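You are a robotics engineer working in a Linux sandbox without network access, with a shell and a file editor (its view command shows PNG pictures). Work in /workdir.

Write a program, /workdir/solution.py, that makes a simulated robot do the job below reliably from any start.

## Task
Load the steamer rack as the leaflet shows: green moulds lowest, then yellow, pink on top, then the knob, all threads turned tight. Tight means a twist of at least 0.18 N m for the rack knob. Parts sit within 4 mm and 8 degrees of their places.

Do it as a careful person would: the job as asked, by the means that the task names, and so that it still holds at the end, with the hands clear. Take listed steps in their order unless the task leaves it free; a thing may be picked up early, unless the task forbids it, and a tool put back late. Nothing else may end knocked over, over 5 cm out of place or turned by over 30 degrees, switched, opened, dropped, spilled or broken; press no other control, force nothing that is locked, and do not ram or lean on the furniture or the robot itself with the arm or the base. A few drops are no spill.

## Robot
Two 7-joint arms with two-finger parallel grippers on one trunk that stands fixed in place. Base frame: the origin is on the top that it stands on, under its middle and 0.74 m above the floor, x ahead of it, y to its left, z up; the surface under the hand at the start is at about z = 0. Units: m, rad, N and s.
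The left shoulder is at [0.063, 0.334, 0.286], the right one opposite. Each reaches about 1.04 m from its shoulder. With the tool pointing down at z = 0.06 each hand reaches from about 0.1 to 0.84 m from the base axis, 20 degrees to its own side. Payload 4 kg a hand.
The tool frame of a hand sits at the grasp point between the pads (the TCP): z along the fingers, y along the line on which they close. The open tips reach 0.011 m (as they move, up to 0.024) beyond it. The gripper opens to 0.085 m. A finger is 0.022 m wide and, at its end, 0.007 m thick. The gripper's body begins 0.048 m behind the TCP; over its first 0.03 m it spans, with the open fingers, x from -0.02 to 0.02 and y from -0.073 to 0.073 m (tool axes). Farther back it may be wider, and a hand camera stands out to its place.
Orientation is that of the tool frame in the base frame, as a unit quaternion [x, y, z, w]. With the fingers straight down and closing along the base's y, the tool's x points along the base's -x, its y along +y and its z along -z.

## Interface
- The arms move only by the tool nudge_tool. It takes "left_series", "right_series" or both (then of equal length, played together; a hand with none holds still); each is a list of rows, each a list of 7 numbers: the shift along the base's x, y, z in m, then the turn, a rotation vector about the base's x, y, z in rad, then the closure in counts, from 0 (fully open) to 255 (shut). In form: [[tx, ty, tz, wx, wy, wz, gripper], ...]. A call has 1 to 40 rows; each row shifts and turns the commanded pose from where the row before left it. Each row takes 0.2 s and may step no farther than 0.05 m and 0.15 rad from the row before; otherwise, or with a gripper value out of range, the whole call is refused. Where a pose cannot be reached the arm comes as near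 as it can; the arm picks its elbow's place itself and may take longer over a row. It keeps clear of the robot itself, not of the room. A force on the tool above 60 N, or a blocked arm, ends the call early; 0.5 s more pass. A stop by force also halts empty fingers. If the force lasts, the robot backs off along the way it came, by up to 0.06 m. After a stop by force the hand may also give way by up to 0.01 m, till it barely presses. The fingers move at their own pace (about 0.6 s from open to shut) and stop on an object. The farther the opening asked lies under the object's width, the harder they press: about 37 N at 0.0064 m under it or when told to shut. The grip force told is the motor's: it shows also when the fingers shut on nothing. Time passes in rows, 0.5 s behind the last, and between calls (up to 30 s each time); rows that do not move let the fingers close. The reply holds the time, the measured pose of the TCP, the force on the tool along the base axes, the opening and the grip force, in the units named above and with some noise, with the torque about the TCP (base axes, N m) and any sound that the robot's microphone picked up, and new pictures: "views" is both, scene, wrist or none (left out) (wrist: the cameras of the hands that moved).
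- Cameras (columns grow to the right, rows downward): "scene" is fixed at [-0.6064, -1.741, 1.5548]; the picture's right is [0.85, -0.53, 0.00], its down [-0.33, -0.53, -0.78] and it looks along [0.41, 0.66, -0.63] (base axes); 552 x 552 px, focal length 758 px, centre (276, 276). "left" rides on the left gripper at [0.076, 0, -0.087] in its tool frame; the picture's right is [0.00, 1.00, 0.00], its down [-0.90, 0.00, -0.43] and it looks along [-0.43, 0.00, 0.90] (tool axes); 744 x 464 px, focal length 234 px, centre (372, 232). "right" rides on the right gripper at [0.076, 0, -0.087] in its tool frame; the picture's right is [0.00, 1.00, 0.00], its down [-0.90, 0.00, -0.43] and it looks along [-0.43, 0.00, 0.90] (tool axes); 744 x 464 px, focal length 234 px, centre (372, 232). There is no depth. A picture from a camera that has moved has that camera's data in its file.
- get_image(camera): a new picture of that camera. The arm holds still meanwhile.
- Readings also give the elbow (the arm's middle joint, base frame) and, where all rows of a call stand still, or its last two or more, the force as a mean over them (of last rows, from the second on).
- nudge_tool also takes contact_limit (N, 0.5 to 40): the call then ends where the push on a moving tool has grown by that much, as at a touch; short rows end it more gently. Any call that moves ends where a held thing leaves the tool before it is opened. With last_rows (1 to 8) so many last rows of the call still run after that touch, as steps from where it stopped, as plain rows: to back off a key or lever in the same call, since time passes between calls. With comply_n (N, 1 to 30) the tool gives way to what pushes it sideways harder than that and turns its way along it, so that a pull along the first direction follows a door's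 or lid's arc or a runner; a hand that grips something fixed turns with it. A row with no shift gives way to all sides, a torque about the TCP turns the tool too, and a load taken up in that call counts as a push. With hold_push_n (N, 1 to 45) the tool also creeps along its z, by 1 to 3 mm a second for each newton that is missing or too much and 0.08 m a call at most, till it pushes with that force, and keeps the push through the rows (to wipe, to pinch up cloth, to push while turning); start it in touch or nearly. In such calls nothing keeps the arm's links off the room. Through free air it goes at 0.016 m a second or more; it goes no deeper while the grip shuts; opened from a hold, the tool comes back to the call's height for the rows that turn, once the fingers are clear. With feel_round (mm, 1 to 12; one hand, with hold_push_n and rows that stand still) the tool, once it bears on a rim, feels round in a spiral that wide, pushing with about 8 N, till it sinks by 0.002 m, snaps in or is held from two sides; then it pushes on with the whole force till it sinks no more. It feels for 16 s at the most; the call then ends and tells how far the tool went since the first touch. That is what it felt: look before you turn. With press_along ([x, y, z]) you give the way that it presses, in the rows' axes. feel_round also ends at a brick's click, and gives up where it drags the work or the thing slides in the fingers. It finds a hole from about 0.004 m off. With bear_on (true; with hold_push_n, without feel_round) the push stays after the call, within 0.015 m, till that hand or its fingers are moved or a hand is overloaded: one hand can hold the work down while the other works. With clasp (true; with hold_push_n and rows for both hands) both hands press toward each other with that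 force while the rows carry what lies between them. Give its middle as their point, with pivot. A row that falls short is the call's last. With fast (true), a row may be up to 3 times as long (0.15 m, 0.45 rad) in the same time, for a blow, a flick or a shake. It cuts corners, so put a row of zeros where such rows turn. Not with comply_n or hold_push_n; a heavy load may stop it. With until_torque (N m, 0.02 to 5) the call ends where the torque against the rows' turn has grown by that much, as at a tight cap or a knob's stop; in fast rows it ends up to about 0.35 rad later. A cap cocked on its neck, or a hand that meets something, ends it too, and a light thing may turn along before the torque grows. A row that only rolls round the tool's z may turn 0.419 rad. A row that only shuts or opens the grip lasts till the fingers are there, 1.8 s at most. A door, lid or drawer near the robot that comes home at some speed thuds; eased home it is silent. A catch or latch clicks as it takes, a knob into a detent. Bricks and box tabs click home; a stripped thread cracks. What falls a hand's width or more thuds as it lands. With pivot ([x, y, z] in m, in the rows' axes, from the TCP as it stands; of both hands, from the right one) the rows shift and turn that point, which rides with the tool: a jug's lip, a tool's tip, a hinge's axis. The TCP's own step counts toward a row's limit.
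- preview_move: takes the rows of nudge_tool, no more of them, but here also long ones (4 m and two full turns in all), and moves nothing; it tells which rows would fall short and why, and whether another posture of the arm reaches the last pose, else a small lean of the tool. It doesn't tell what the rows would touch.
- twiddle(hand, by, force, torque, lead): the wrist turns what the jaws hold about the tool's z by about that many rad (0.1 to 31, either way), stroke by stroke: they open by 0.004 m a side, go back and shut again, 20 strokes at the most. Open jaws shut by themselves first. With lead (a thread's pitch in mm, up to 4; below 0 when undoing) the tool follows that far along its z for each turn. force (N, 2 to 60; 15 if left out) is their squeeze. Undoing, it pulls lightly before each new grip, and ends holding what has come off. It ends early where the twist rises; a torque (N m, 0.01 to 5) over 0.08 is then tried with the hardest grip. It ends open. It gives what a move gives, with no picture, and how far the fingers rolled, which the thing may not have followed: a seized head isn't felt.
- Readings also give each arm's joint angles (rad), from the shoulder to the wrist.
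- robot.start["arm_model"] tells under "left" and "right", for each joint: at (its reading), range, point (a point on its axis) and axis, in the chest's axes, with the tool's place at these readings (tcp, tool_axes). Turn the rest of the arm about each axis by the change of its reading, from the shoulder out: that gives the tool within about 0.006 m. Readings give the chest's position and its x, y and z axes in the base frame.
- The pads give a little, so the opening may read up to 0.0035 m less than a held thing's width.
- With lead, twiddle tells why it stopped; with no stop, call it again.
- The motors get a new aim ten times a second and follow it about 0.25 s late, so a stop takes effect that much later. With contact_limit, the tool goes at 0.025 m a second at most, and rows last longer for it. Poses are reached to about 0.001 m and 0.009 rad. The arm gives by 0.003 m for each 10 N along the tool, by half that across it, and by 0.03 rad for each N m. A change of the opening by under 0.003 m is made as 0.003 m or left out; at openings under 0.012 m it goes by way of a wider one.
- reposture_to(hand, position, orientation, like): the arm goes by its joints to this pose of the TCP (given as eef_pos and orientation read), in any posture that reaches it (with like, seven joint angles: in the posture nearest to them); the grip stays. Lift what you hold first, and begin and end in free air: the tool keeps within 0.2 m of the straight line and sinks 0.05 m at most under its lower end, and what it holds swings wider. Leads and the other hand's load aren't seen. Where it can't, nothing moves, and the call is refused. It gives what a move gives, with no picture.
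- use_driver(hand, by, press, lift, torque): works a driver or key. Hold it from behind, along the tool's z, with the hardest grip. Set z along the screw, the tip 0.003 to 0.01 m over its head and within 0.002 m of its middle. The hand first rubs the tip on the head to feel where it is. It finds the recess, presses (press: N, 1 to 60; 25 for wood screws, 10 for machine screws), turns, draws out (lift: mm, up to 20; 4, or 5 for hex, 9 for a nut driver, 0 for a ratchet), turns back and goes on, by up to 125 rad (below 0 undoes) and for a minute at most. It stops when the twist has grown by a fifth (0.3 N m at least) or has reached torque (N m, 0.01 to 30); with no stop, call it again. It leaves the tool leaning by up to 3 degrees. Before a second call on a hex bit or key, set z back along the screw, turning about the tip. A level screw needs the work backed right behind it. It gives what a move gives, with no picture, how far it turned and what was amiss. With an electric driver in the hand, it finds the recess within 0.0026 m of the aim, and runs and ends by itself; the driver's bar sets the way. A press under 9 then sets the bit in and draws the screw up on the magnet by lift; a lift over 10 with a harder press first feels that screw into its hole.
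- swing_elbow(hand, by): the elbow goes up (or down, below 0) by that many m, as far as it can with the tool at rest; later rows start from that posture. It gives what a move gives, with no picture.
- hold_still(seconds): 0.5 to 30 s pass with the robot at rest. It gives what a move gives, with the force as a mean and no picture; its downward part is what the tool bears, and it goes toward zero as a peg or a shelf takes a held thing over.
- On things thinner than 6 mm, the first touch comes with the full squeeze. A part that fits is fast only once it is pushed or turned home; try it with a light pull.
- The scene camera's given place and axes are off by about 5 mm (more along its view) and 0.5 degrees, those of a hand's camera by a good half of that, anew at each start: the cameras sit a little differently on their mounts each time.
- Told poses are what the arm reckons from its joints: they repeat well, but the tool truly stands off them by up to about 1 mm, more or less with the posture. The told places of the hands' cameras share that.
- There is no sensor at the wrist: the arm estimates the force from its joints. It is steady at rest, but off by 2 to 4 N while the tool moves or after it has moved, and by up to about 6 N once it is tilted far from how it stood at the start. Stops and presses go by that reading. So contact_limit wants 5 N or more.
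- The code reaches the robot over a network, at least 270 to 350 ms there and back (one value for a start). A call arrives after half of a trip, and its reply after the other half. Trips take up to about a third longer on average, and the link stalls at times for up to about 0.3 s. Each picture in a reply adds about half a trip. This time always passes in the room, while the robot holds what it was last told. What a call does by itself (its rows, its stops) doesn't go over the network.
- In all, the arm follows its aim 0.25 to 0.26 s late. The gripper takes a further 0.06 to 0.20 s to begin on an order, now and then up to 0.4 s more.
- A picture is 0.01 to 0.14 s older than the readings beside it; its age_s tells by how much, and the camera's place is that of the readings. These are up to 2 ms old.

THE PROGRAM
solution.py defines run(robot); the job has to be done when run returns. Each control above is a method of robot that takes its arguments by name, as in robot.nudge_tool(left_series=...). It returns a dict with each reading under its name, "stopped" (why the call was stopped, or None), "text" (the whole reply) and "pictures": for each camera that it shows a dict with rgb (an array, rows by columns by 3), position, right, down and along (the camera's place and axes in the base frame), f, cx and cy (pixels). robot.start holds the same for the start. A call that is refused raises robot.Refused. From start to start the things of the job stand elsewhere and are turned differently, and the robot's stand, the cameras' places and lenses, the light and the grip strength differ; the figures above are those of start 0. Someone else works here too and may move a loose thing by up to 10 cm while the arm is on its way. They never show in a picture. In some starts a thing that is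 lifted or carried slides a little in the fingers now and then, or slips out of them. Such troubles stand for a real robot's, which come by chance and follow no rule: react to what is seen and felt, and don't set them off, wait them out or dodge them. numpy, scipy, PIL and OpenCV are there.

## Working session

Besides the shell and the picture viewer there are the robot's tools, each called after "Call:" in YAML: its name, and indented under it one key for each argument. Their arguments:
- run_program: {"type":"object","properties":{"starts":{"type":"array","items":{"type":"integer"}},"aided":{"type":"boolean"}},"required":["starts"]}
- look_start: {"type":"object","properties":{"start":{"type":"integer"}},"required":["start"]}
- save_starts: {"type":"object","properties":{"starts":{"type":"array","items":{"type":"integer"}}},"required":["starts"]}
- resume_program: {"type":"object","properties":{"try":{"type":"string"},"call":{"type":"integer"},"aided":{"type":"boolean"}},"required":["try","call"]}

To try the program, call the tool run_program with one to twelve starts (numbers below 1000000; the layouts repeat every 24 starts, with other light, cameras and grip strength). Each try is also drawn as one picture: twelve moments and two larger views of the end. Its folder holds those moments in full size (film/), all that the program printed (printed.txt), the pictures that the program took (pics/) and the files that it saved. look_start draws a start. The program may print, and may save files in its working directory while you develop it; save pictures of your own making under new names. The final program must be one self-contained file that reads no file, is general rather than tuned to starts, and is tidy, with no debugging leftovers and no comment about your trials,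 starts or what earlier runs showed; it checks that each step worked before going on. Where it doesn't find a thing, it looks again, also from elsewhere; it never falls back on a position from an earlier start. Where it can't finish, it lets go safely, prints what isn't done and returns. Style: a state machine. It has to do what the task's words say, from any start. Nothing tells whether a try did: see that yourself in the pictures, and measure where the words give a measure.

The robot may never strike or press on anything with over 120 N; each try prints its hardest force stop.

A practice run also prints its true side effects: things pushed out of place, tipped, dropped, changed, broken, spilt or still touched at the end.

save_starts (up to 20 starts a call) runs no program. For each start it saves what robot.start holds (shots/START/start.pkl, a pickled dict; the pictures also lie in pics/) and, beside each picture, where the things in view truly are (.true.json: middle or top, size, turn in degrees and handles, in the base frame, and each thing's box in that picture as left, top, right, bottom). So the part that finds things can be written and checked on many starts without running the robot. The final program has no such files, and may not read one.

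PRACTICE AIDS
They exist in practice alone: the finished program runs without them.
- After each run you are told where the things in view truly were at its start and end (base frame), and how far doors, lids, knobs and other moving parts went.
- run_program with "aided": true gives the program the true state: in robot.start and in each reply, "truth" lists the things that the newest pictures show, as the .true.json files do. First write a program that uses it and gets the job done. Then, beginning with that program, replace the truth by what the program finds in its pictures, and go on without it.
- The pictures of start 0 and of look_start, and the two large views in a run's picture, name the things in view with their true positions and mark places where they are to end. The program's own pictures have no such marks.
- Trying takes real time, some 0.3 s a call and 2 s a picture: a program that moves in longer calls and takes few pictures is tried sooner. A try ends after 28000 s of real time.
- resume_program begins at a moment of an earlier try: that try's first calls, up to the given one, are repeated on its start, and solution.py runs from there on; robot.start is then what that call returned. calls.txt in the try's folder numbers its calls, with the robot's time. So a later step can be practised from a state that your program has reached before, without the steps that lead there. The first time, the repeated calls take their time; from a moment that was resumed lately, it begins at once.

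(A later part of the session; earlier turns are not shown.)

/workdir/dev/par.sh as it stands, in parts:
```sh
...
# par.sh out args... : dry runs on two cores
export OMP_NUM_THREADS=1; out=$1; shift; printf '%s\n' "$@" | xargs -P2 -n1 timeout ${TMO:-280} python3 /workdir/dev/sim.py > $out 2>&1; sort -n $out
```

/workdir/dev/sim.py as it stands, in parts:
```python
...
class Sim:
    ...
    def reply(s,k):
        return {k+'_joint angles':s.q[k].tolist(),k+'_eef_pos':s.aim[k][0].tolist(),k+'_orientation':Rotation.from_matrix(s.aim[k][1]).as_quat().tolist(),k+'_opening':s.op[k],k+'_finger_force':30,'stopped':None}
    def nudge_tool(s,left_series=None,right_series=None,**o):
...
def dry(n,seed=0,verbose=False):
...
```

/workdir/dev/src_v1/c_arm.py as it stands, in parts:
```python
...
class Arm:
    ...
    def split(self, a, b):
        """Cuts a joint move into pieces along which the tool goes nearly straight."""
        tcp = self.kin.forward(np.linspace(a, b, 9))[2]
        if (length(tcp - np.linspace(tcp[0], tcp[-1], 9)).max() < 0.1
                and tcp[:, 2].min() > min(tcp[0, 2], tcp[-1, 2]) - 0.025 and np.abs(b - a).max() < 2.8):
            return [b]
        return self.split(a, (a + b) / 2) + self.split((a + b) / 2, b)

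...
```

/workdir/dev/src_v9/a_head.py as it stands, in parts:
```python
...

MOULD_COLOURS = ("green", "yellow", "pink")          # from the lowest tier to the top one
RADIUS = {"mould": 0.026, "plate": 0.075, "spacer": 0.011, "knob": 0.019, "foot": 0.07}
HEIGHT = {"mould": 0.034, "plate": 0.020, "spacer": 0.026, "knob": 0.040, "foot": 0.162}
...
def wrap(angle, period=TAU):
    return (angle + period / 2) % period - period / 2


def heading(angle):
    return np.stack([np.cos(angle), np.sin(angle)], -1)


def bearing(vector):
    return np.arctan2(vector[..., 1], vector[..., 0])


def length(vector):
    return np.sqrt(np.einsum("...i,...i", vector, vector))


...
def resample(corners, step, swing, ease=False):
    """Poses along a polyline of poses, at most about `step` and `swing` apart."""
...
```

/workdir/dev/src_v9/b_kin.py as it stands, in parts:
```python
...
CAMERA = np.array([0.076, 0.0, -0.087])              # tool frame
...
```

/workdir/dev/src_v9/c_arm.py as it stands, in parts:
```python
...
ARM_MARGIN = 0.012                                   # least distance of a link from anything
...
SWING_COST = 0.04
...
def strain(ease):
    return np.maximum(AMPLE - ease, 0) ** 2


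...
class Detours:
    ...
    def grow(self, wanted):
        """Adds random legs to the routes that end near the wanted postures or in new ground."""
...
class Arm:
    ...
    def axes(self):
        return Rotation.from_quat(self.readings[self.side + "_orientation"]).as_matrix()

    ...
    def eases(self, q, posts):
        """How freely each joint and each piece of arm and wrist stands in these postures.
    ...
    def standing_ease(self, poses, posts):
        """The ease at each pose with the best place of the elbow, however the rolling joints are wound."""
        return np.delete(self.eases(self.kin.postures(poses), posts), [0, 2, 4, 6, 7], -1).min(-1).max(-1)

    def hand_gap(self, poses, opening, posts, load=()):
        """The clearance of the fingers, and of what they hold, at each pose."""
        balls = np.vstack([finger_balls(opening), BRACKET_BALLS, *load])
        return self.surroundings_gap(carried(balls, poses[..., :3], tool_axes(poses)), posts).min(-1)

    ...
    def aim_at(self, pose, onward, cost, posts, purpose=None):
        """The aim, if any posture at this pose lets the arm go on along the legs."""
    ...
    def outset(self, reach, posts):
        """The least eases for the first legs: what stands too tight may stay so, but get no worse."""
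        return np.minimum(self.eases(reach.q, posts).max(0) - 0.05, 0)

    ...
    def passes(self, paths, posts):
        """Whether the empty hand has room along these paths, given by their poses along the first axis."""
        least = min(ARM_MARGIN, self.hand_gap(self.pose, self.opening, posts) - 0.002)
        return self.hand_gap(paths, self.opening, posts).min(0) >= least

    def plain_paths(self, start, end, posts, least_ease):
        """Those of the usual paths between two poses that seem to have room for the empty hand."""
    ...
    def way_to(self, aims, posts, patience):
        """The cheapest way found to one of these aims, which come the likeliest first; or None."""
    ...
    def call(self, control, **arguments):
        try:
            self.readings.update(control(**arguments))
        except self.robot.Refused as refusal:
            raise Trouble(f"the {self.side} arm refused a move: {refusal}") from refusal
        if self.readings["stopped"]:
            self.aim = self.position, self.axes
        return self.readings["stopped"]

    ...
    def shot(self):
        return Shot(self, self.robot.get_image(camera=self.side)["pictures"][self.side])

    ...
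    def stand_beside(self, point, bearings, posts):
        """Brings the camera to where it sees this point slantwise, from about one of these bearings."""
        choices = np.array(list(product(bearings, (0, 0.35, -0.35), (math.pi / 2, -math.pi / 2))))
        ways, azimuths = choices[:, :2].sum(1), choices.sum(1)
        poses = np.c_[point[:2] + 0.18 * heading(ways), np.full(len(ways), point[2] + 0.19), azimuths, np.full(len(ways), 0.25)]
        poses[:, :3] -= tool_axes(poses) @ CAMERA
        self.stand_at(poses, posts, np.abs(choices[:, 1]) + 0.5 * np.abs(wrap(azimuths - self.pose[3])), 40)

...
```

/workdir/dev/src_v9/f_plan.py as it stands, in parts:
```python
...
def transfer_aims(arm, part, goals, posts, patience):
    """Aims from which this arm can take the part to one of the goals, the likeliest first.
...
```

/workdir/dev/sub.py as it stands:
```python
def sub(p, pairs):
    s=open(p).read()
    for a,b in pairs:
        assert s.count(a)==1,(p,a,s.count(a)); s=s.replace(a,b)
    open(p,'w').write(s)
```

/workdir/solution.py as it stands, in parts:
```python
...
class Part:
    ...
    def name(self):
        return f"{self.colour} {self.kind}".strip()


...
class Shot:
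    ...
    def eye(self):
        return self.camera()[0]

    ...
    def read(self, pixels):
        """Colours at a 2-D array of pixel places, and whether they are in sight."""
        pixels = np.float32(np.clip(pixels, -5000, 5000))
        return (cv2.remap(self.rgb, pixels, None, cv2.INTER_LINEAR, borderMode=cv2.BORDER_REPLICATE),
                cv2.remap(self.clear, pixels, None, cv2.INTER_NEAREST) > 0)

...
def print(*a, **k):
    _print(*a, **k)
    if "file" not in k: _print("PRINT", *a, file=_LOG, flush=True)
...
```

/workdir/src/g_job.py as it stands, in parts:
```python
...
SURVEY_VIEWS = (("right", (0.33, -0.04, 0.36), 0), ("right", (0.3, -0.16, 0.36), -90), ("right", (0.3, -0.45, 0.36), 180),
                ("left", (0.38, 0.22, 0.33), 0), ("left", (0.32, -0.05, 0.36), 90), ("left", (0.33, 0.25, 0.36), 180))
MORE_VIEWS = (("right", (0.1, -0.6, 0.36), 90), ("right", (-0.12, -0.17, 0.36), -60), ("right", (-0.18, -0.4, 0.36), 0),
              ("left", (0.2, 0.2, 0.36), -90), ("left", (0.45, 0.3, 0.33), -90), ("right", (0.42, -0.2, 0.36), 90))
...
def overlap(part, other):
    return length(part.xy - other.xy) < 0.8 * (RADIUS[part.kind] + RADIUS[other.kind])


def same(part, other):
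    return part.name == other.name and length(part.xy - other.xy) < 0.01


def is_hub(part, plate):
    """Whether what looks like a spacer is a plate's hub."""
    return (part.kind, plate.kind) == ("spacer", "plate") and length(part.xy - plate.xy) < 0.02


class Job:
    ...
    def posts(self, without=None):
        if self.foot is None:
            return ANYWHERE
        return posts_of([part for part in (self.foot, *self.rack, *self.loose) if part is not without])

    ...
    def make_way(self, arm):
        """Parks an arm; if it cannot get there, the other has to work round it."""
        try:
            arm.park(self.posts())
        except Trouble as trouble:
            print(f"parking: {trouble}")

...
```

```bash
cd /workdir; export OMP_NUM_THREADS=1; python3 - <<'EOF'
exec(open('dev/sub.py').read())
sub('src/c_arm.py',[('''        if self.readings["stopped"]:
            self.aim''','''        for line in self.readings["text"].splitlines():
            if "leant on" in line:
                print(line)
        if self.readings["stopped"]:
            self.aim''')])
sub('dev/sim.py',[("'stopped':None}","'stopped':None,'text':''}")])
EOF
cat src/*.py > solution.py; cat > dev/unused.py <<'EOF'
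import ast,re,collections
src=open('/workdir/solution.py').read(); T=ast.parse(src)
used=collections.Counter()
for n in ast.walk(T):
    if isinstance(n,ast.Name) and isinstance(n.ctx,ast.Load): used[n.id]+=1
    if isinstance(n,ast.Attribute) and isinstance(n.ctx,ast.Load): used[n.attr]+=1
for n in ast.walk(T):
    if isinstance(n,(ast.FunctionDef,ast.ClassDef)) and not used[n.name] and not n.name.startswith('__'): print('unused def',n.name)
    if isinstance(n,ast.Name) and isinstance(n.ctx,ast.Store) and not used[n.id] and n.id!='_': print('unused name',n.id,n.lineno)
    if isinstance(n,ast.Attribute) and isinstance(n.ctx,ast.Store) and not used[n.attr]: print('unused attr',n.attr,n.lineno)
    if isinstance(n,(ast.Import,ast.ImportFrom)):
        for a in n.names:
            if not used[a.asname or a.name]: print('unused import',a.name)
    if isinstance(n,ast.FunctionDef):
        loads={m.id for m in ast.walk(n) if isinstance(m,ast.Name) and isinstance(m.ctx,ast.Load)}
        for a in n.args.args:
            if a.arg not in loads and a.arg!='self': print('unused arg',n.name,a.arg)
        for m in ast.walk(n):
            if isinstance(m,ast.Name) and isinstance(m.ctx,ast.Store) and m.id not in loads and m.id!='_': print('unused local',n.name,m.id)
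import builtins
defined={n.id for n in ast.walk(T) if isinstance(n,ast.Name) and isinstance(n.ctx,ast.Store)}|{n.name for n in ast.walk(T) if isinstance(n,(ast.FunctionDef,ast.ClassDef,ast.ExceptHandler))}|{n.arg for n in ast.walk(T) if isinstance(n,ast.arg)}|{a.asname or a.name for n in ast.walk(T) if isinstance(n,(ast.Import,ast.ImportFrom)) for a in n.names}
print('undefined',{n.id for n in ast.walk(T) if isinstance(n,ast.Name)}-defined-set(dir(builtins)))
print('long',[(i+1,len(l)) for i,l in enumerate(src.split('\n')) if len(l)>125])
EOF
python3 dev/unused.py; grep -nE "open\(|pickle|truth|start ?[0-9]|trial|debug" solution.py; dev/par.sh /tmp/a.txt 0 7 12 20 | cut -c1-200; cp -r src dev/src_v10
```

```text
unused name MOULD_COLOURS 25
undefined set()
long [(345, 127), (593, 132), (652, 132), (664, 130), (677, 128), (792, 128), (794, 127), (810, 128), (1210, 129), (1397, 126), (1586, 127), (1590, 129), (1678, 126), (1714, 128)]
0 cpu17 t365 sw15 survey0s pL1.5 mR1.4 mR0.7 mR0.6 sL0.8 pL1.0 mR0.8 mR0.3 mR0.6 sL0.6 pL1.0 mR0.5 mR0.4 mR0.3 kL0.7
7 cpu13 t373 sw13 survey0s pL0.6 mR0.8 mR0.5 mR0.4 sL1.4 pL0.5 mR0.6 mR0.3 mR0.2 sL0.7 pL0.5 mR0.4 mR0.3 mR0.4 kL0.4
12 cpu19 t406 sw19 survey0s pL0.5 mR0.3 mR0.3 mR0.4 sL0.9 pL1.4 mR1.7 mR0.3 mR0.3 sL0.9 pL1.7 mR0.6 mR0.3 mR0.2 kL0.5
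20 cpu17 t392 sw25 survey0s pL0.5 mR0.4 mR0.4 mR0.4 sL1.1 pL0.6 mR1.1 mR0.7 mR0.3 sL0.7 pL0.6 mR0.5 mR0.3 mR0.3 kL0.4
```

```bash
cd /workdir; for n in 345 593 652 664 677 792 794 810 1210 1397 1586 1590 1678 1714; do sed -n ${n}p solution.py; done
```

```text
        return -0.38 + radius < xy[0] - self.shelf_front < -0.125 - radius and length(xy) > radius + 0.08 and abs(xy[1]) < 0.45
        costs = SWING_COST * (1 + (np.abs(rises) < 0.02)) + 0.1 * np.abs(rises) + 0.2 * np.maximum.accumulate(strain(eases.min(-1)))
                    if self.passes(resample(path, 0.015, 0.1), posts) and self.standing_ease(path[2:-2], posts).min() >= least_ease:
            for path in islice(self.plain_paths(start, end, posts, self.outset(reach, posts).min()), 1 if before or after else 3):
            outs, backs = (np.arange(len(out.q)), back.grow(out.q)) if count % 2 else (out.grow(back.q), np.arange(len(back.q)))
            ease = np.minimum(self.standing_ease(poses, posts), (self.hand_gap(poses, self.opening, posts) - ARM_MARGIN) / 0.03)
            way = self.way_to(filter(None, (self.aim_at(poses[k], [], dislike[k], posts) for k in order[:6])), posts, patience)
        poses = np.c_[point[:2] + 0.18 * heading(ways), np.full(len(ways), point[2] + 0.19), azimuths, np.full(len(ways), 0.25)]
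    return cv2.GaussianBlur(cv2.resize(np.float32(canvas) / 200, (2 * half + 1,) * 2, interpolation=cv2.INTER_AREA), (0, 0), 0.6)
    return sum((length(poses[:, :3] - grip[:3]) < 0.02) & (np.abs(wrap(poses[:, 3] - grip[3])) < 0.5) for grip in arm.shunned)
            if same(part, seen) and not part.tip and length(seen.xy - shot.eye[:2]) < 0.02:     # seen best from straight above
            taken = any(overlap(part, seen) and (part not in unseen or same(part, seen) or is_hub(seen, part)) for part in known)
        views = sorted(SURVEY_VIEWS + MORE_VIEWS, key=lambda view: 0.15 * self.views_taken[view] + length(view[1][:2] - near))
            way = arm.way_to(islice(transfer_aims(arm, part, goals, self.posts(part), patience), 8), self.posts(), 2 * patience)
```

```bash
cd /workdir; export OMP_NUM_THREADS=1; python3 - <<'EOF'
exec(open('dev/sub.py').read())
sub('src/a_head.py',[('''MOULD_COLOURS = ("green", "yellow", "pink")          # from the lowest tier to the top one
''','')])
sub('src/b_kin.py',[('''        return -0.38 + radius < xy[0] - self.shelf_front < -0.125 - radius and length(xy) > radius + 0.08 and abs(xy[1]) < 0.45
''','''        on_strip = -0.38 + radius < xy[0] - self.shelf_front < -0.125 - radius and abs(xy[1]) < 0.45
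        return on_strip and length(xy) > radius + 0.08
''')])
sub('src/c_arm.py',[
('''        costs = SWING_COST * (1 + (np.abs(rises) < 0.02)) + 0.1 * np.abs(rises) + 0.2 * np.maximum.accumulate(strain(eases.min(-1)))
''','''        costs = (SWING_COST * (1 + (np.abs(rises) < 0.02)) + 0.1 * np.abs(rises)
                 + 0.2 * np.maximum.accumulate(strain(eases.min(-1))))
'''),
('''                    if self.passes(resample(path, 0.015, 0.1), posts) and self.standing_ease(path[2:-2], posts).min() >= least_ease:
''','''                    if (self.passes(resample(path, 0.015, 0.1), posts)
                            and self.standing_ease(path[2:-2], posts).min() >= least_ease):
'''),
('''            for path in islice(self.plain_paths(start, end, posts, self.outset(reach, posts).min()), 1 if before or after else 3):
''','''            paths = self.plain_paths(start, end, posts, self.outset(reach, posts).min())
            for path in islice(paths, 1 if before or after else 3):
'''),
('''            outs, backs = (np.arange(len(out.q)), back.grow(out.q)) if count % 2 else (out.grow(back.q), np.arange(len(back.q)))
''','''            outs = np.arange(len(out.q)) if count % 2 else out.grow(back.q)
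            backs = back.grow(out.q) if count % 2 else np.arange(len(back.q))
'''),
('''            ease = np.minimum(self.standing_ease(poses, posts), (self.hand_gap(poses, self.opening, posts) - ARM_MARGIN) / 0.03)
''','''            gap = self.hand_gap(poses, self.opening, posts)
            ease = np.minimum(self.standing_ease(poses, posts), (gap - ARM_MARGIN) / 0.03)
'''),
('''            way = self.way_to(filter(None, (self.aim_at(poses[k], [], dislike[k], posts) for k in order[:6])), posts, patience)
''','''            aims = (self.aim_at(poses[k], [], dislike[k], posts) for k in order[:6])
            way = self.way_to(filter(None, aims), posts, patience)
'''),
('''        poses = np.c_[point[:2] + 0.18 * heading(ways), np.full(len(ways), point[2] + 0.19), azimuths, np.full(len(ways), 0.25)]
''','''        poses = np.c_[0.18 * heading(ways), 0 * ways, azimuths, 0 * ways] + (*point[:2], point[2] + 0.19, 0, 0.25)
''')])
sub('src/e_tipped.py',[('''    return cv2.GaussianBlur(cv2.resize(np.float32(canvas) / 200, (2 * half + 1,) * 2, interpolation=cv2.INTER_AREA), (0, 0), 0.6)
''','''    shape = cv2.resize(np.float32(canvas) / 200, (2 * half + 1,) * 2, interpolation=cv2.INTER_AREA)
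    return cv2.GaussianBlur(shape, (0, 0), 0.6)
''')])
sub('src/f_plan.py',[('''    return sum((length(poses[:, :3] - grip[:3]) < 0.02) & (np.abs(wrap(poses[:, 3] - grip[3])) < 0.5) for grip in arm.shunned)
''','''    return sum((length(poses[:, :3] - grip[:3]) < 0.02) & (np.abs(wrap(poses[:, 3] - grip[3])) < 0.5)
               for grip in arm.shunned)
''')])
sub('src/g_job.py',[
('''            if same(part, seen) and not part.tip and length(seen.xy - shot.eye[:2]) < 0.02:     # seen best from straight above
                part.xy = seen.xy
''','''            if same(part, seen) and not part.tip and length(seen.xy - shot.eye[:2]) < 0.02:
                part.xy = seen.xy                    # it is seen best from straight above
'''),
('''            taken = any(overlap(part, seen) and (part not in unseen or same(part, seen) or is_hub(seen, part)) for part in known)
''','''            taken = any(overlap(part, seen) and (part not in unseen or same(part, seen) or is_hub(seen, part))
                        for part in known)
'''),
('''        views = sorted(SURVEY_VIEWS + MORE_VIEWS, key=lambda view: 0.15 * self.views_taken[view] + length(view[1][:2] - near))
''','''        views = sorted(SURVEY_VIEWS + MORE_VIEWS,
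                       key=lambda view: 0.15 * self.views_taken[view] + length(view[1][:2] - near))
'''),
('''            way = arm.way_to(islice(transfer_aims(arm, part, goals, self.posts(part), patience), 8), self.posts(), 2 * patience)
''','''            aims = transfer_aims(arm, part, goals, self.posts(part), patience)
            way = arm.way_to(islice(aims, 8), self.posts(), 2 * patience)
''')])
EOF
cat src/*.py > solution.py; python3 dev/unused.py; dev/par.sh /tmp/a.txt 0 12 | cut -c1-200; python3 - <<'EOF'
exec(open('/workdir/dev/sim.py').read().split("if __name__")[0])
os.environ['UPTO']='4'; job=dry(3); arm=job.transfer.arm; p=job.top_plate; job.make_way(arm.other)
arm.stand_beside(np.r_[p.xy,p.top],[bearing(m.xy-p.xy) for m in job.rack[-3:]],job.posts()); print(arm.position+arm.axes@CAMERA-np.r_[p.xy,p.top],arm.pose)
EOF
md5sum solution.py; cp solution.py dev/final_v1.py
```

```text
undefined set()
long []
0 cpu16 t365 sw15 survey0s pL1.5 mR1.4 mR0.7 mR0.6 sL0.8 pL1.0 mR0.8 mR0.3 mR0.6 sL0.6 pL1.0 mR0.5 mR0.4 mR0.3 kL0.7
12 cpu19 t406 sw19 survey0s pL0.5 mR0.3 mR0.3 mR0.4 sL0.9 pL1.4 mR1.7 mR0.3 mR0.3 sL0.9 pL1.7 mR0.6 mR0.3 mR0.2 kL0.5
3 cpu5 t106 sw1 survey0s pL0.5 mR0.9 mR0.4 mR0.4
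[-0.031  0.177  0.19 ] [ 0.246 -0.052  0.141 -2.968  0.25 ]
b2b789e5fbbe2614a950144b59f6463d  solution.py
```

```bash
cd /workdir && md5sum solution.py dev/final_v1.py && wc -l solution.py && ls runs | tail -5
```

```text
b2b789e5fbbe2614a950144b59f6463d  solution.py
b2b789e5fbbe2614a950144b59f6463d  dev/final_v1.py
2075 solution.py
042_start213
042_start216
042_start219
042_start224
042_start225
```

```bash
cd /workdir && cat src/g_job.py
```

```text
# -------------------------------------------------------------------------------------- the job

STEPS = (["plate"] + ["green mould"] * 3 + ["spacer", "plate"] + ["yellow mould"] * 3
         + ["spacer", "plate"] + ["pink mould"] * 3 + ["knob"])
SURVEY_VIEWS = (("right", (0.33, -0.04, 0.36), 0), ("right", (0.3, -0.16, 0.36), -90), ("right", (0.3, -0.45, 0.36), 180),
                ("left", (0.38, 0.22, 0.33), 0), ("left", (0.32, -0.05, 0.36), 90), ("left", (0.33, 0.25, 0.36), 180))
MORE_VIEWS = (("right", (0.1, -0.6, 0.36), 90), ("right", (-0.12, -0.17, 0.36), -60), ("right", (-0.18, -0.4, 0.36), 0),
              ("left", (0.2, 0.2, 0.36), -90), ("left", (0.45, 0.3, 0.33), -90), ("right", (0.42, -0.2, 0.36), 90))
ANYWHERE = [(0.3, 0, 1.0, 0, ROD_TOP + 0.005)]      # a post for a rod that has not been seen yet
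TOUCH = 8                                            # N; ends a move that meets something
SQUEEZE = {"mould": 0.004, "plate": 0.012, "spacer": 0.012, "knob": 0.012}     # opening asked under the width
PITCH, THREAD_TURNS = 0.0015, 6
PUSH = 14                                            # N, on the knob while it is tightened
TIGHT = 0.45                                         # N m; the 0.18 asked for, with room for the reading's error
MOST_SETBACKS = 8                                    # for any one step
MOST_RELAYS = 5                                      # moves of a part from one place on the table to another


def best_sighted(sightings, wanted):
    """The wanted parts, as far as they were sighted, each where it was seen most and best."""
    groups = []
    for score, part in sorted(sightings, key=lambda entry: -entry[0]):
        group = next((g for g in groups if g[1].name == part.name and length(g[1].xy - part.xy) < 0.02), None)
        if group:
            group[0] += score - 0.4
        else:
            groups.append([score - 0.4, part])
    parts = []
    for weight, part in sorted(groups, key=lambda group: -group[0]):
        if (weight > 0.22 and sum(other.name == part.name for other in parts) < wanted.count(part.name)
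                and not any(overlap(part, other) for other in parts)):
            parts.append(part)
    return parts


def view_over(arm, part):
    return arm.side, (*part.xy, 0.3), math.degrees(arm.pose[3])


def overlap(part, other):
    return length(part.xy - other.xy) < 0.8 * (RADIUS[part.kind] + RADIUS[other.kind])


def same(part, other):
    return part.name == other.name and length(part.xy - other.xy) < 0.01


def is_hub(part, plate):
    """Whether what looks like a spacer is a plate's hub."""
    return (part.kind, plate.kind) == ("spacer", "plate") and length(part.xy - plate.xy) < 0.02


class Job:
    """The state machine: each state does its work and gives the next state, or None at the end."""

    def __init__(self, robot):
        self.robot, self.room, readings = robot, Room(), dict(robot.start)
        self.arms = {side: Arm(robot, side, readings, self.room) for side in ("left", "right")}
        self.arms["left"].other, self.arms["right"].other = self.arms["right"], self.arms["left"]
        self.foot = None
        self.loose, self.rack = [], []               # parts on the table, and those on the rack
        self.vacant = []                             # parts as they stood before they were taken
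        self.fallen = {}                             # for the names of parts that may lie anyhow, a view of that place
        self.rack_in_doubt = self.tier_in_doubt = False
        self.askew = []                              # moulds that were seen not to sit level in their holes
        self.way = self.transfer = None
        self.hold = None                             # the held part's underside, in the tool frame
        self.realignments = 0
        self.turns = None                            # of the knob, while it is being screwed on
        self.views_taken, self.setbacks, self.relays = Counter(), Counter(), Counter()

    def run(self):
        state = self.survey
        while state:
            try:
                state = state()
            except Exception as trouble:             # whatever went wrong, the hands are still to end clear
                print(f"{state.__name__}: {trouble}")
                self.setbacks[len(self.rack)] += 1
                if state == self.give_up:
                    return
                state = self.recover if self.setbacks[len(self.rack)] <= MOST_SETBACKS + 2 else self.give_up

    # -- what is known of the table

    def posts(self, without=None):
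        if self.foot is None:
            return ANYWHERE
        return posts_of([part for part in (self.foot, *self.rack, *self.loose) if part is not without])

    def missing(self):
        return list(Counter(STEPS[len(self.rack):]) - Counter(part.name for part in self.loose))

    def forget(self, part):
        self.loose = [other for other in self.loose if other is not part]

    @property
    def top_plate(self):
        return next((part for part in self.rack[::-1] if part.kind == "plate"), None)

    def make_way(self, arm):
        """Parks an arm; if it cannot get there, the other has to work round it."""
        try:
            arm.park(self.posts())
        except Trouble as trouble:
            print(f"parking: {trouble}")

    def look_from(self, side, eye, azimuth):
        """A picture from about there, or else from as far as the arm has come."""
        arm = self.arms[side]
        self.views_taken[side, eye, azimuth] += 1
        self.make_way(arm.other)
        try:
            arm.stand_over(np.array(eye), math.radians(azimuth), self.posts())
        except Trouble as trouble:
            print(f"looking round: {trouble}")
        return arm.shot()

    def notice(self, shot):
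        """Takes note of parts that a picture shows in a new place; tells whether there are any."""
        for part in self.rack:
            shot.hide(covering_balls(part))
        known = self.loose + ([] if self.rack else [self.foot])
        found = detect(shot, 0.5)
        unseen = [part for part in known if not part.tip and not any(same(part, seen) for _, seen in found)]
        for part, (_, seen) in product(self.loose, found):
            if same(part, seen) and not part.tip and length(seen.xy - shot.eye[:2]) < 0.02:
                part.xy = seen.xy                    # it is seen best from straight above
        changed = False
        for score, seen in found:
            taken = any(overlap(part, seen) and (part not in unseen or same(part, seen) or is_hub(seen, part))
                        for part in known)
            if score < 0.6 or taken or (self.rack and overlap(self.foot, seen)) or not confirmed(shot, seen):
                continue
            former = [part for part in unseen if part.name == seen.name and length(part.xy - seen.xy) < STRAYING]
            seen.views = [shot]
            if seen.name in self.missing():
                self.loose.append(seen)
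            elif former:
                part = min(former, key=lambda part: length(part.xy - shot.eye[:2]))
                part.xy, part.yaw, part.views = seen.xy, seen.yaw, seen.views
                unseen.remove(part)
            else:
                continue
            changed = True
        return changed

    def notice_fallen(self, shot):
        """Takes note of missing parts that a picture shows in any attitude, among those that are known."""
        for part in self.loose:
            shot.hide_part(part)
        for name in self.missing():
            part = name != "plate" and find_fallen(shot, name)
            if part and not any(overlap(part, other) for other in (self.foot, *self.loose)):
                self.loose.append(part)
                self.fallen[name] = view_over(shot.arm, part)

    def sight_loose(self, shot, part):
        """A part on the table as a close look shows it; None if it is not there."""
        if part.name in self.fallen and part.kind != "plate":
            score, seen = sight_fallen(shot, part)
            if seen.tip or part.tip:
                return seen if score > 0.5 else None
        seen = replace(part)
        if measure_below(shot, seen) < 0.4 or not same(part, seen):
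            return None
        fit([shot] + [view for view in part.views if view.arm is shot.arm], [seen], (3, 2), height=True)
        seen.base = np.clip(seen.base, 0, TRAY_FLOOR)
        fit([shot], [seen], (3, 2))
        return seen

    def sight_rack(self, shot, astray=False):
        """Measures the uppermost plate, which turns freely, or the bare foot; tells whether it was seen."""
        disc, stack = self.top_plate or self.foot, [self.foot, *self.rack]
        tier = stack.index(disc)
        filled = [length(holes(disc) - part.xy).argmin() for part in stack[tier:] if part.kind == "mould"]
        seen = sight_disc(shot, disc, filled, astray)
        self.rack_in_doubt = seen is None
        if seen:
            spin = turn(2, seen.yaw - disc.yaw)[:2, :2]
            for part in stack[tier + 1:]:
                part.xy = seen.xy + spin @ (part.xy - disc.xy)
            shift = seen.xy - self.foot.xy
            for part in stack[:tier]:
                part.xy = part.xy + shift
            disc.xy, disc.yaw = seen.xy, seen.yaw
        return not self.rack_in_doubt

    # -- states: finding the parts

    def survey(self):
        """Looks over the whole table, and finds from that how the cameras truly sit on the hands."""
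        first = Shot(self.arms["left"], self.robot.start["pictures"]["left"])
        self.room.fit_round([part for _, part in detect(first, 0.5) if part.kind == "plate"])
        sightings, overview = [], []
        for count, view in enumerate(SURVEY_VIEWS + MORE_VIEWS, 1):
            overview.append(self.look_from(*view))
            sightings += detect(overview[-1], 0.5)
            parts = best_sighted(sightings, STEPS + ["foot"])
            self.room.fit_round(parts)
            if count >= len(SURVEY_VIEWS) and len(parts) > len(STEPS):
                break
        if not {"foot", "plate", "mould"} <= {part.kind for part in parts}:
            raise Trouble("the rack's foot and the trays were not all found")
        for side in ("right", "left"):
            views = [shot for shot in overview if shot.arm.side == side]
            marks = [part for part in parts if part.kind in ("plate", "foot") or (part.kind, side) == ("mould", "right")]
            fit(views, marks, (8, 5, 3, 2), mount=True)
            for part in parts:
                part.views = part.views + views
                if part.kind in ("spacer", "knob"):
                    fit(views, [part], (6, 3, 2))
        self.foot = next(part for part in parts if part.kind == "foot")
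        self.loose = [part for part in parts if part is not self.foot]
        return self.search

    def search(self):
        """Looks again, view by view, till the rack and all that it still needs have been seen."""
        near = self.transfer.arm.position[:2] if self.transfer else self.foot.xy
        views = sorted(SURVEY_VIEWS + MORE_VIEWS,
                       key=lambda view: 0.15 * self.views_taken[view] + length(view[1][:2] - near))
        if self.rack_in_doubt:
            views.insert(0, (self.transfer.arm.side, (*self.foot.xy, 0.36), 0))
        if self.transfer:
            views[:0] = [None] + [self.fallen[name] for name in self.missing() if name in self.fallen]
        while self.rack_in_doubt or self.missing():
            if not views:
                print("not found:", ", ".join(self.missing()) or "the rack")
                return self.give_up
            view = views.pop(0)
            shot = self.look_from(*view) if view else self.transfer.arm.shot()      # first from where the hand is
            if self.rack_in_doubt:
                self.sight_rack(shot, astray=True)
            self.notice(shot)
            if self.fallen:
                self.notice_fallen(shot)
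        return self.choose

    # -- states: planning

    def goals(self):
        """The places on the rack that the next part may go to."""
        name, xy, plate = STEPS[len(self.rack)], self.foot.xy, self.top_plate
        if name == "plate" and plate:
            return [Part(name, xy, plate.base + TIER, plate.yaw)]
        if name == "plate":
            return [Part(name, xy, COLLAR_TOP, handiest_yaw(self.arms["right"], self.foot, self.posts()))]
        if name in ("spacer", "knob"):
            return [Part(name, xy, plate.top)]
        return [seated_mould(plate, hole, name.split()[0]) for hole in holes(plate)
                if not any(part.name == name and length(part.xy - hole) < 0.02 for part in self.rack)]

    def direct(self, arms, parts, goals, patience, boldness=0.0):
        """A way to a transfer to one of the goals, for the first of these arms and parts that has one."""
        for arm, part in product(arms, parts):
            arm.boldness = boldness
            aims = transfer_aims(arm, part, goals, self.posts(part), patience)
            way = arm.way_to(islice(aims, 8), self.posts(), 2 * patience)
            if way:
                return way
        return None

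    def stops(self, part):
        """The part as it would stand in places left by others, or close by on the bare table."""
        vacated = [replace(part, xy=spot.xy, base=spot.base, views=[]) for spot in self.vacant
                   if RADIUS[spot.kind] >= RADIUS[part.kind] and not spot.racked]
        around = np.vstack([part.xy + far * heading(np.arange(12) * TAU / 12) for far in (0.08, 0.13)])
        close_by = [replace(part, xy=xy, base=0.0, views=[]) for xy in around if self.room.is_bare(xy, RADIUS[part.kind])]
        space = RADIUS[part.kind] + (0.03 if part.tip else 0.005)
        for stops, count in ((vacated, 4), (close_by, 8)) if self.relays[len(self.rack)] < MOST_RELAYS else ():
            free = [stop for stop in stops if all(length(stop.xy - other.xy) > space + RADIUS[other.kind]
                                                  for other in (self.foot, *self.loose) if other is not part)]
            yield from sorted(free, key=lambda stop: length(stop.xy - (0.33, -0.2 if part.kind == "mould" else 0.1)))[:count]

    def relay(self, arms, parts, goals):
        """A way to a transfer to a stop, from which the part can then be taken to a goal."""
        for part in parts:
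            for stop, yaw in product(self.stops(part), AZIMUTHS[::6] if part.lying else [part.yaw]):
                stop = replace(stop, yaw=yaw)
                onward = (aim for arm in arms for aim in transfer_aims(arm, stop, goals, self.posts(part), 15))
                way = any(onward) and self.direct(arms, [part], [stop], 25)
                if way:
                    return way
        return None

    def choose(self):
        """Picks the next part, the arm for it and its way."""
        if len(self.rack) == len(STEPS):
            return self.finish
        name = STEPS[len(self.rack)]
        if self.tier_in_doubt and name in ("spacer", "knob") and self.setbacks[len(self.rack)] < MOST_SETBACKS / 2:
< truncated lines 292-294 >
...f "mould" in name else self.foot.xy
        named = sorted((part for part in self.loose if part.name == name), key=lambda part: length(part.xy - first))
        parts, goals = [part for part in named if not part.tip], self.goals()
        if not parts:                                # it has to be turned over first, by a quarter turn at a time
            parts = named[:1]
            goals = [replace(stop, tip=0.0 if stop.lying else math.pi / 2) for stop in self.stops(parts[0])]
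        self.make_way(arms[1])
        self.way = self.direct(arms[:1], parts, goals, 20)
        if self.way is None:
            self.make_way(arms[0])
            self.way = (self.direct(arms[1:], parts, goals, 20) or self.relay(arms, parts, goals)
                        or self.direct(arms, parts, goals, 100) or self.direct(arms, parts, goals, 50, BOLD))
        if self.way is None:
            self.loose = [part for part in self.loose if part.name != name]
            raise Trouble(f"no way was found to bring a {name} to the rack")
        return self.approach

    def take_out(self):
        """Finds a way to bring the mould that is askew back to the table, to be set in afresh."""
        mould = self.askew[-1]
        self.way = self.direct([self.transfer.arm], [mould], list(self.stops(mould)), 50)
        if self.way is None:
            raise Trouble(f"no way was found to take the {mould.name} out again")
        return self.approach

    # -- states: one transfer

    def approach(self):
        """Brings the camera over the part and measures it."""
        move = self.transfer = self.way.aim.purpose
        arm, part = move.arm, move.part
        self.relays[len(self.rack)] += not move.goal.racked
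        self.tier_in_doubt |= part.kind == "mould"
        arm.set_opening(WIDTH[part.kind] + PLAY)
        arm.go(self.way.legs, self.posts(), ahead=move.legs())
        if part.racked:                              # it has just been measured with its plate
            return self.grasp
        shot = arm.shot()
        if self.notice(shot):
            return self.choose
        seen = self.sight_loose(shot, part)
        if not seen:
            self.forget(part)
            arm.shunned.append(move.pick)
            raise Trouble(f"the {part.name} is not where it was")
        spin = wrap(seen.yaw - part.yaw, math.pi if part.kind == "spacer" else TAU) * part.lying
        as_planned = abs(seen.tip - part.tip) < 0.5 and abs(spin) < 0.3 and same(part, seen)
        vars(part).update(vars(seen))
        if not as_planned:
            raise Trouble(f"the {part.name} lies otherwise than it seemed")
        move.pick = grip_pose(part, move.pick[3] + spin, move.pick[4])
        return self.grasp

    def grasp(self):
        move = self.transfer
        arm, part = move.arm, move.part
        self.forget(part)
        arm.move(raised(move.pick, arm.pose[2] - move.pick[2]), raised(move.pick, 0.025))
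        if arm.glide(move.pick, contact_limit=TOUCH):
            arm.shunned.append(move.pick)
            raise Trouble(f"the fingers met something on their way down to the {part.name}")
        arm.grip(WIDTH[part.kind], SQUEEZE[part.kind])
        self.hold = (np.r_[part.xy, part.base] - arm.position) @ arm.axes
        self.rack = [other for other in self.rack if other is not part]
        self.vacant.append(part)
        self.check_grip()
        return self.carry

    def check_grip(self):
        arm, part = self.transfer.arm, self.transfer.part
        if not arm.holds(WIDTH[part.kind]):
            raise Trouble(f"the {part.name} is not in the fingers")

    def held(self):
        """The part in the fingers, as it stands now."""
        move = self.transfer
        place = move.arm.position + move.arm.axes @ self.hold
        return replace(move.part, xy=place[:2], base=place[2], yaw=move.part.yaw + wrap(move.arm.pose[3] - move.pick[3]))

    def pose_for(self, base):
        """The pose that brings the held part to this height over its goal."""
        move, held = self.transfer, self.held()
        return move.arm.pose + np.r_[move.goal.xy - held.xy, base - held.base, 0, 0]

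    def carry(self):
        move = self.transfer
        move.arm.move(raised(move.pick, 0.01), step=0.006)
        move.arm.move(move.carry[0])
        move.arm.go(legs_of(move.carry), self.posts(), ahead=[move.placing()])
        self.check_grip()
        self.realignments = 0
        return self.set_down if move.part.tip or move.part.racked else self.align

    def set_down(self):
        """Lowers a part that was not upright by feel; how it comes to rest remains to be seen."""
        move = self.transfer
        move.arm.move(raised(move.place, 0.015))
        move.arm.glide(raised(move.place, -0.02), contact_limit=TOUCH)
        self.let_go()
        return self.search

    def align(self):
        """Measures the part in the fingers, and its goal, with the same camera."""
        move = self.transfer
        arm, goal = move.arm, move.goal
        if move.screwed:
            arm.move(sighting_pose(goal.xy, arm.pose))
        shot, held = arm.shot(), self.held()
        match = measure_held(shot, held)
        if match > 0.3 and (held.kind != "knob" or length(held.xy - self.held().xy) > 0.0015):
            self.hold = (np.r_[held.xy, held.base] - arm.position) @ arm.axes
        shot.hide_part(held)
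        aimed_at = goal.xy if move.screwed else held.xy
        if goal.racked and not self.sight_rack(shot):
            arm.shunned.append(move.place)
            raise Trouble("the rack is not where it was")
        if goal.racked:
            goal.xy = min([self.foot.xy] if move.threaded else holes(self.top_plate), key=lambda xy: length(xy - goal.xy))
        lined_up = length(goal.xy - aimed_at) < 0.0025
        if lined_up and move.threaded:               # only then does the whole tip of the rod show down a bore
            goal.xy = sight_rod(shot, goal.xy)
        arm.move(self.pose_for(self.held().base))
        self.realignments += 1
        return self.seat if lined_up or self.realignments == 3 else self.align

    def seat(self):
        """Lowers the part by feel, over the rod or into its hole."""
        move = self.transfer
        arm, goal = move.arm, move.goal
        stopped = move.threaded and arm.glide(self.pose_for(ROD_TOP + 0.006), contact_limit=TOUCH)
        depth = 0.0 if goal.racked and goal.kind == "mould" else 0.001      # a press on a hole would tip the plate
        stopped = stopped or arm.glide(self.pose_for(goal.base - depth), contact_limit=TOUCH)
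        self.check_grip()
        if self.held().base > (ROD_TOP - 0.002 if move.screwed else goal.base + 0.009):
            arm.shunned.append(move.place)
            self.rack_in_doubt = True
            raise Trouble(f"the {goal.name} did not go down to its place: {stopped}")
        move.place, self.turns = arm.pose, 0.0 if move.screwed else None
        return self.screw if move.screwed else self.release

    def release(self):
        move = self.transfer
        clear = way_out(move.goal, raised(move.arm.pose, move.goal.base - self.held().base))
        move.arm.set_opening(WIDTH[move.part.kind] + PLAY)
        self.hold = self.turns = None
        (self.rack if move.goal.racked else self.loose).append(move.goal)
        move.arm.move(clear)
        return self.check if move.goal.racked and not move.screwed else self.choose

    def shows_in_place(self, shot, part):
        return self.sight_rack(shot) and (part.kind != "mould" or part.colour == colour_name(
            shot.colours(part.xy, part.top, (0.005, 0.011, 0.017)), share=0.5))

    def check(self):
        """Looks whether the part stays in its place on the rack; if in doubt, also from other sides."""
        arm, goal = self.transfer.arm, self.transfer.goal
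        for by in (0, 1.0, -2.0):
            if by:
                arm.stand_over(np.r_[goal.xy, 0.35], arm.pose[3] + by, self.posts())
            if self.shows_in_place(arm.shot(), goal):
                return self.choose
        self.rack.remove(goal)
        raise Trouble(f"the {goal.name} is not seen in its place")

    def inspect(self):
        """Looks at a full tier slantwise, if in doubt from two sides: a mould can jam askew in its hole."""
        arm, plate, moulds = self.transfer.arm, self.top_plate, self.rack[-3:]
        self.make_way(arm.other)
        sides, matches = [bearing(mould.xy - plate.xy) for mould in moulds], []
        for least in (-0.04, 0.03):
            arm.stand_beside(np.r_[plate.xy, plate.top], sides, self.posts())
            shot = arm.shot()
            if not self.sight_rack(shot):
                raise Trouble("the rack is not where it was")
            matches.append([lean_matches(shot, mould) for mould in moulds])
            level, *leaning = np.mean(matches, 0).T
            doubts = np.max(leaning, 0, initial=0.25) - level
            if doubts.max() < least:
                self.tier_in_doubt, self.askew = False, [mould for mould in self.askew if mould not in moulds]
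                return self.choose
            sides.remove(max(sides, key=lambda side: heading(side) @ (shot.eye[:2] - plate.xy)))
        self.askew.append(moulds[doubts.argmax()])
        print(f"inspect: a {self.askew[-1].name} is askew")
        return self.take_out

    # -- states: the knob

    def regrip(self, roll, stroke):
        """Takes the knob afresh, with the hand at this roll from where it set it on, and room for a stroke."""
        arm, place = self.transfer.arm, self.transfer.place
        arm.set_opening(WIDTH["knob"] + PLAY)
        place = raised(place, -PITCH * min(self.turns, THREAD_TURNS))
        start, end = turned(place, wrap(arm.pose[3] - place[3])), turned(place, roll)
        arm.move(start)
        arm.go(legs_between([start, end]), self.posts(), ahead=legs_between([end, turned(end, stroke)]))
        arm.grip(WIDTH["knob"], SQUEEZE["knob"])
        self.check_grip()

    def twist(self, by, **options):
        """Rolls the hand with the knob; tells whether the twist has stopped it."""
        arm = self.transfer.arm
        start = arm.pose
        stopped = arm.glide(turned(start, by), **options)
        self.turns += wrap(start[3] - arm.pose[3]) / TAU
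        return "torque" in (stopped or "")

    def screw(self):
        """Runs the knob down its thread, stroke by stroke, till it is nearly home."""
        while self.turns < THREAD_TURNS - 0.2:
            self.regrip(0, -STROKE)
            if self.twist(-min(STROKE, TAU * (THREAD_TURNS - 0.1 - self.turns)), until_torque=TIGHT + 0.1):
                break
        return self.tighten

    def pressed_tight(self):
        """A slow stroke, pressing on the knob so that the rack's foot does not spin along."""
        arm = self.transfer.arm
        self.regrip(-0.5, -0.45)
        tight = self.twist(-0.45, swing=0.018, hold_push_n=PUSH, until_torque=TIGHT)
        arm.set_opening(WIDTH["knob"] + PLAY)
        if not tight:                                # the push has left the commanded pose lower
            arm.glide(raised(arm.pose, 0.0005 * PUSH))
            arm.aim = arm.position, arm.axes
        return tight

    def tighten(self):
        """The knob is tight once the twist has stopped two strokes running."""
        if self.turns > THREAD_TURNS + 2:
            print("The knob turns without getting tight.")
            return self.unscrew
        if not (self.pressed_tight() and self.pressed_tight()):
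            return self.screw
        if self.turns < THREAD_TURNS - 2:
            print("The knob jams before it is down.")
            return self.unscrew
        return self.release

    def unscrew(self):
        """Takes a knob that has not run true off its thread again."""
        while self.turns > -1:
            self.regrip(-STROKE, STROKE)
            self.twist(STROKE)
        self.turns = None
        raise Trouble("the knob has to be set on afresh")

    def finish(self):
        askew = {mould.name for mould in self.askew if mould in self.rack}
        print(f"Not done: still askew is a {', a '.join(askew)}" if askew else "The rack is loaded and its knob is tight.")
        self.retire()

    def retire(self):
        for arm in self.arms.values():
            self.make_way(arm)

    # -- states: after a setback

    def recover(self):
        """Sets down what is still held where it came from, and gets the hand clear."""
        if self.turns is not None:
            return self.screw
        if self.holding():
            self.put_back()
        elif self.hold is not None and self.fell_home():
            return self.release
        self.let_go()
        if self.setbacks[len(self.rack)] > MOST_SETBACKS:
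            return self.give_up
        return self.search if self.foot else self.survey

    def fell_home(self):
        """Whether a part that has left the fingers is likely to have dropped into a place on the rack."""
        move, part = self.transfer, self.held()
        if part.kind == "mould":
            move.goal = min(self.goals(), key=lambda goal: length(goal.xy - part.xy))
            return length(part.xy - move.goal.xy) < 0.015
        return move.threaded and not move.screwed and part.base < ROD_TOP and length(part.xy - move.goal.xy) < 0.004

    def holding(self):
        return self.hold is not None and self.transfer.arm.holds(WIDTH[self.transfer.part.kind])

    def put_back(self):
        move = self.transfer
        arm, part = move.arm, move.part
        way = move.carry[length(move.carry[:, :2] - arm.pose[:2]).argmin()::-1].copy()
        way[:, 3] += arm.pose[3] - way[0, 3] - wrap(arm.pose[3] - way[0, 3])
        arm.go(legs_of([arm.pose, raised(arm.pose, max(way[0, 2] - arm.pose[2], 0)), *way]), self.posts())
        move.goal = part
        arm.move(self.pose_for(self.held().base))
        arm.glide(self.pose_for(part.base - 0.001), contact_limit=TOUCH)
        (self.rack if part.racked else self.loose).append(part)

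    def let_go(self):
        if self.transfer:
            arm, part = self.transfer.arm, self.transfer.part
            if self.hold is not None and part not in self.loose + self.rack:
                self.fallen[part.name] = view_over(arm, self.held())
            arm.set_opening(WIDTH[part.kind] + PLAY)
            self.hold = None
            arm.rise(self.posts())

    def give_up(self):
        """Lowers what is held till it rests on something, lets go, and gets the hands clear."""
        print("Not done:", ", ".join(STEPS[len(self.rack):]))
        try:
            if self.holding() and self.turns is None:
                arm = self.transfer.arm
                arm.glide(raised(arm.pose, -self.held().base), contact_limit=TOUCH)
            self.let_go()
        except Trouble as trouble:
            print(f"letting go: {trouble}")
        self.retire()


def run(robot):
    Job(robot).run()
```

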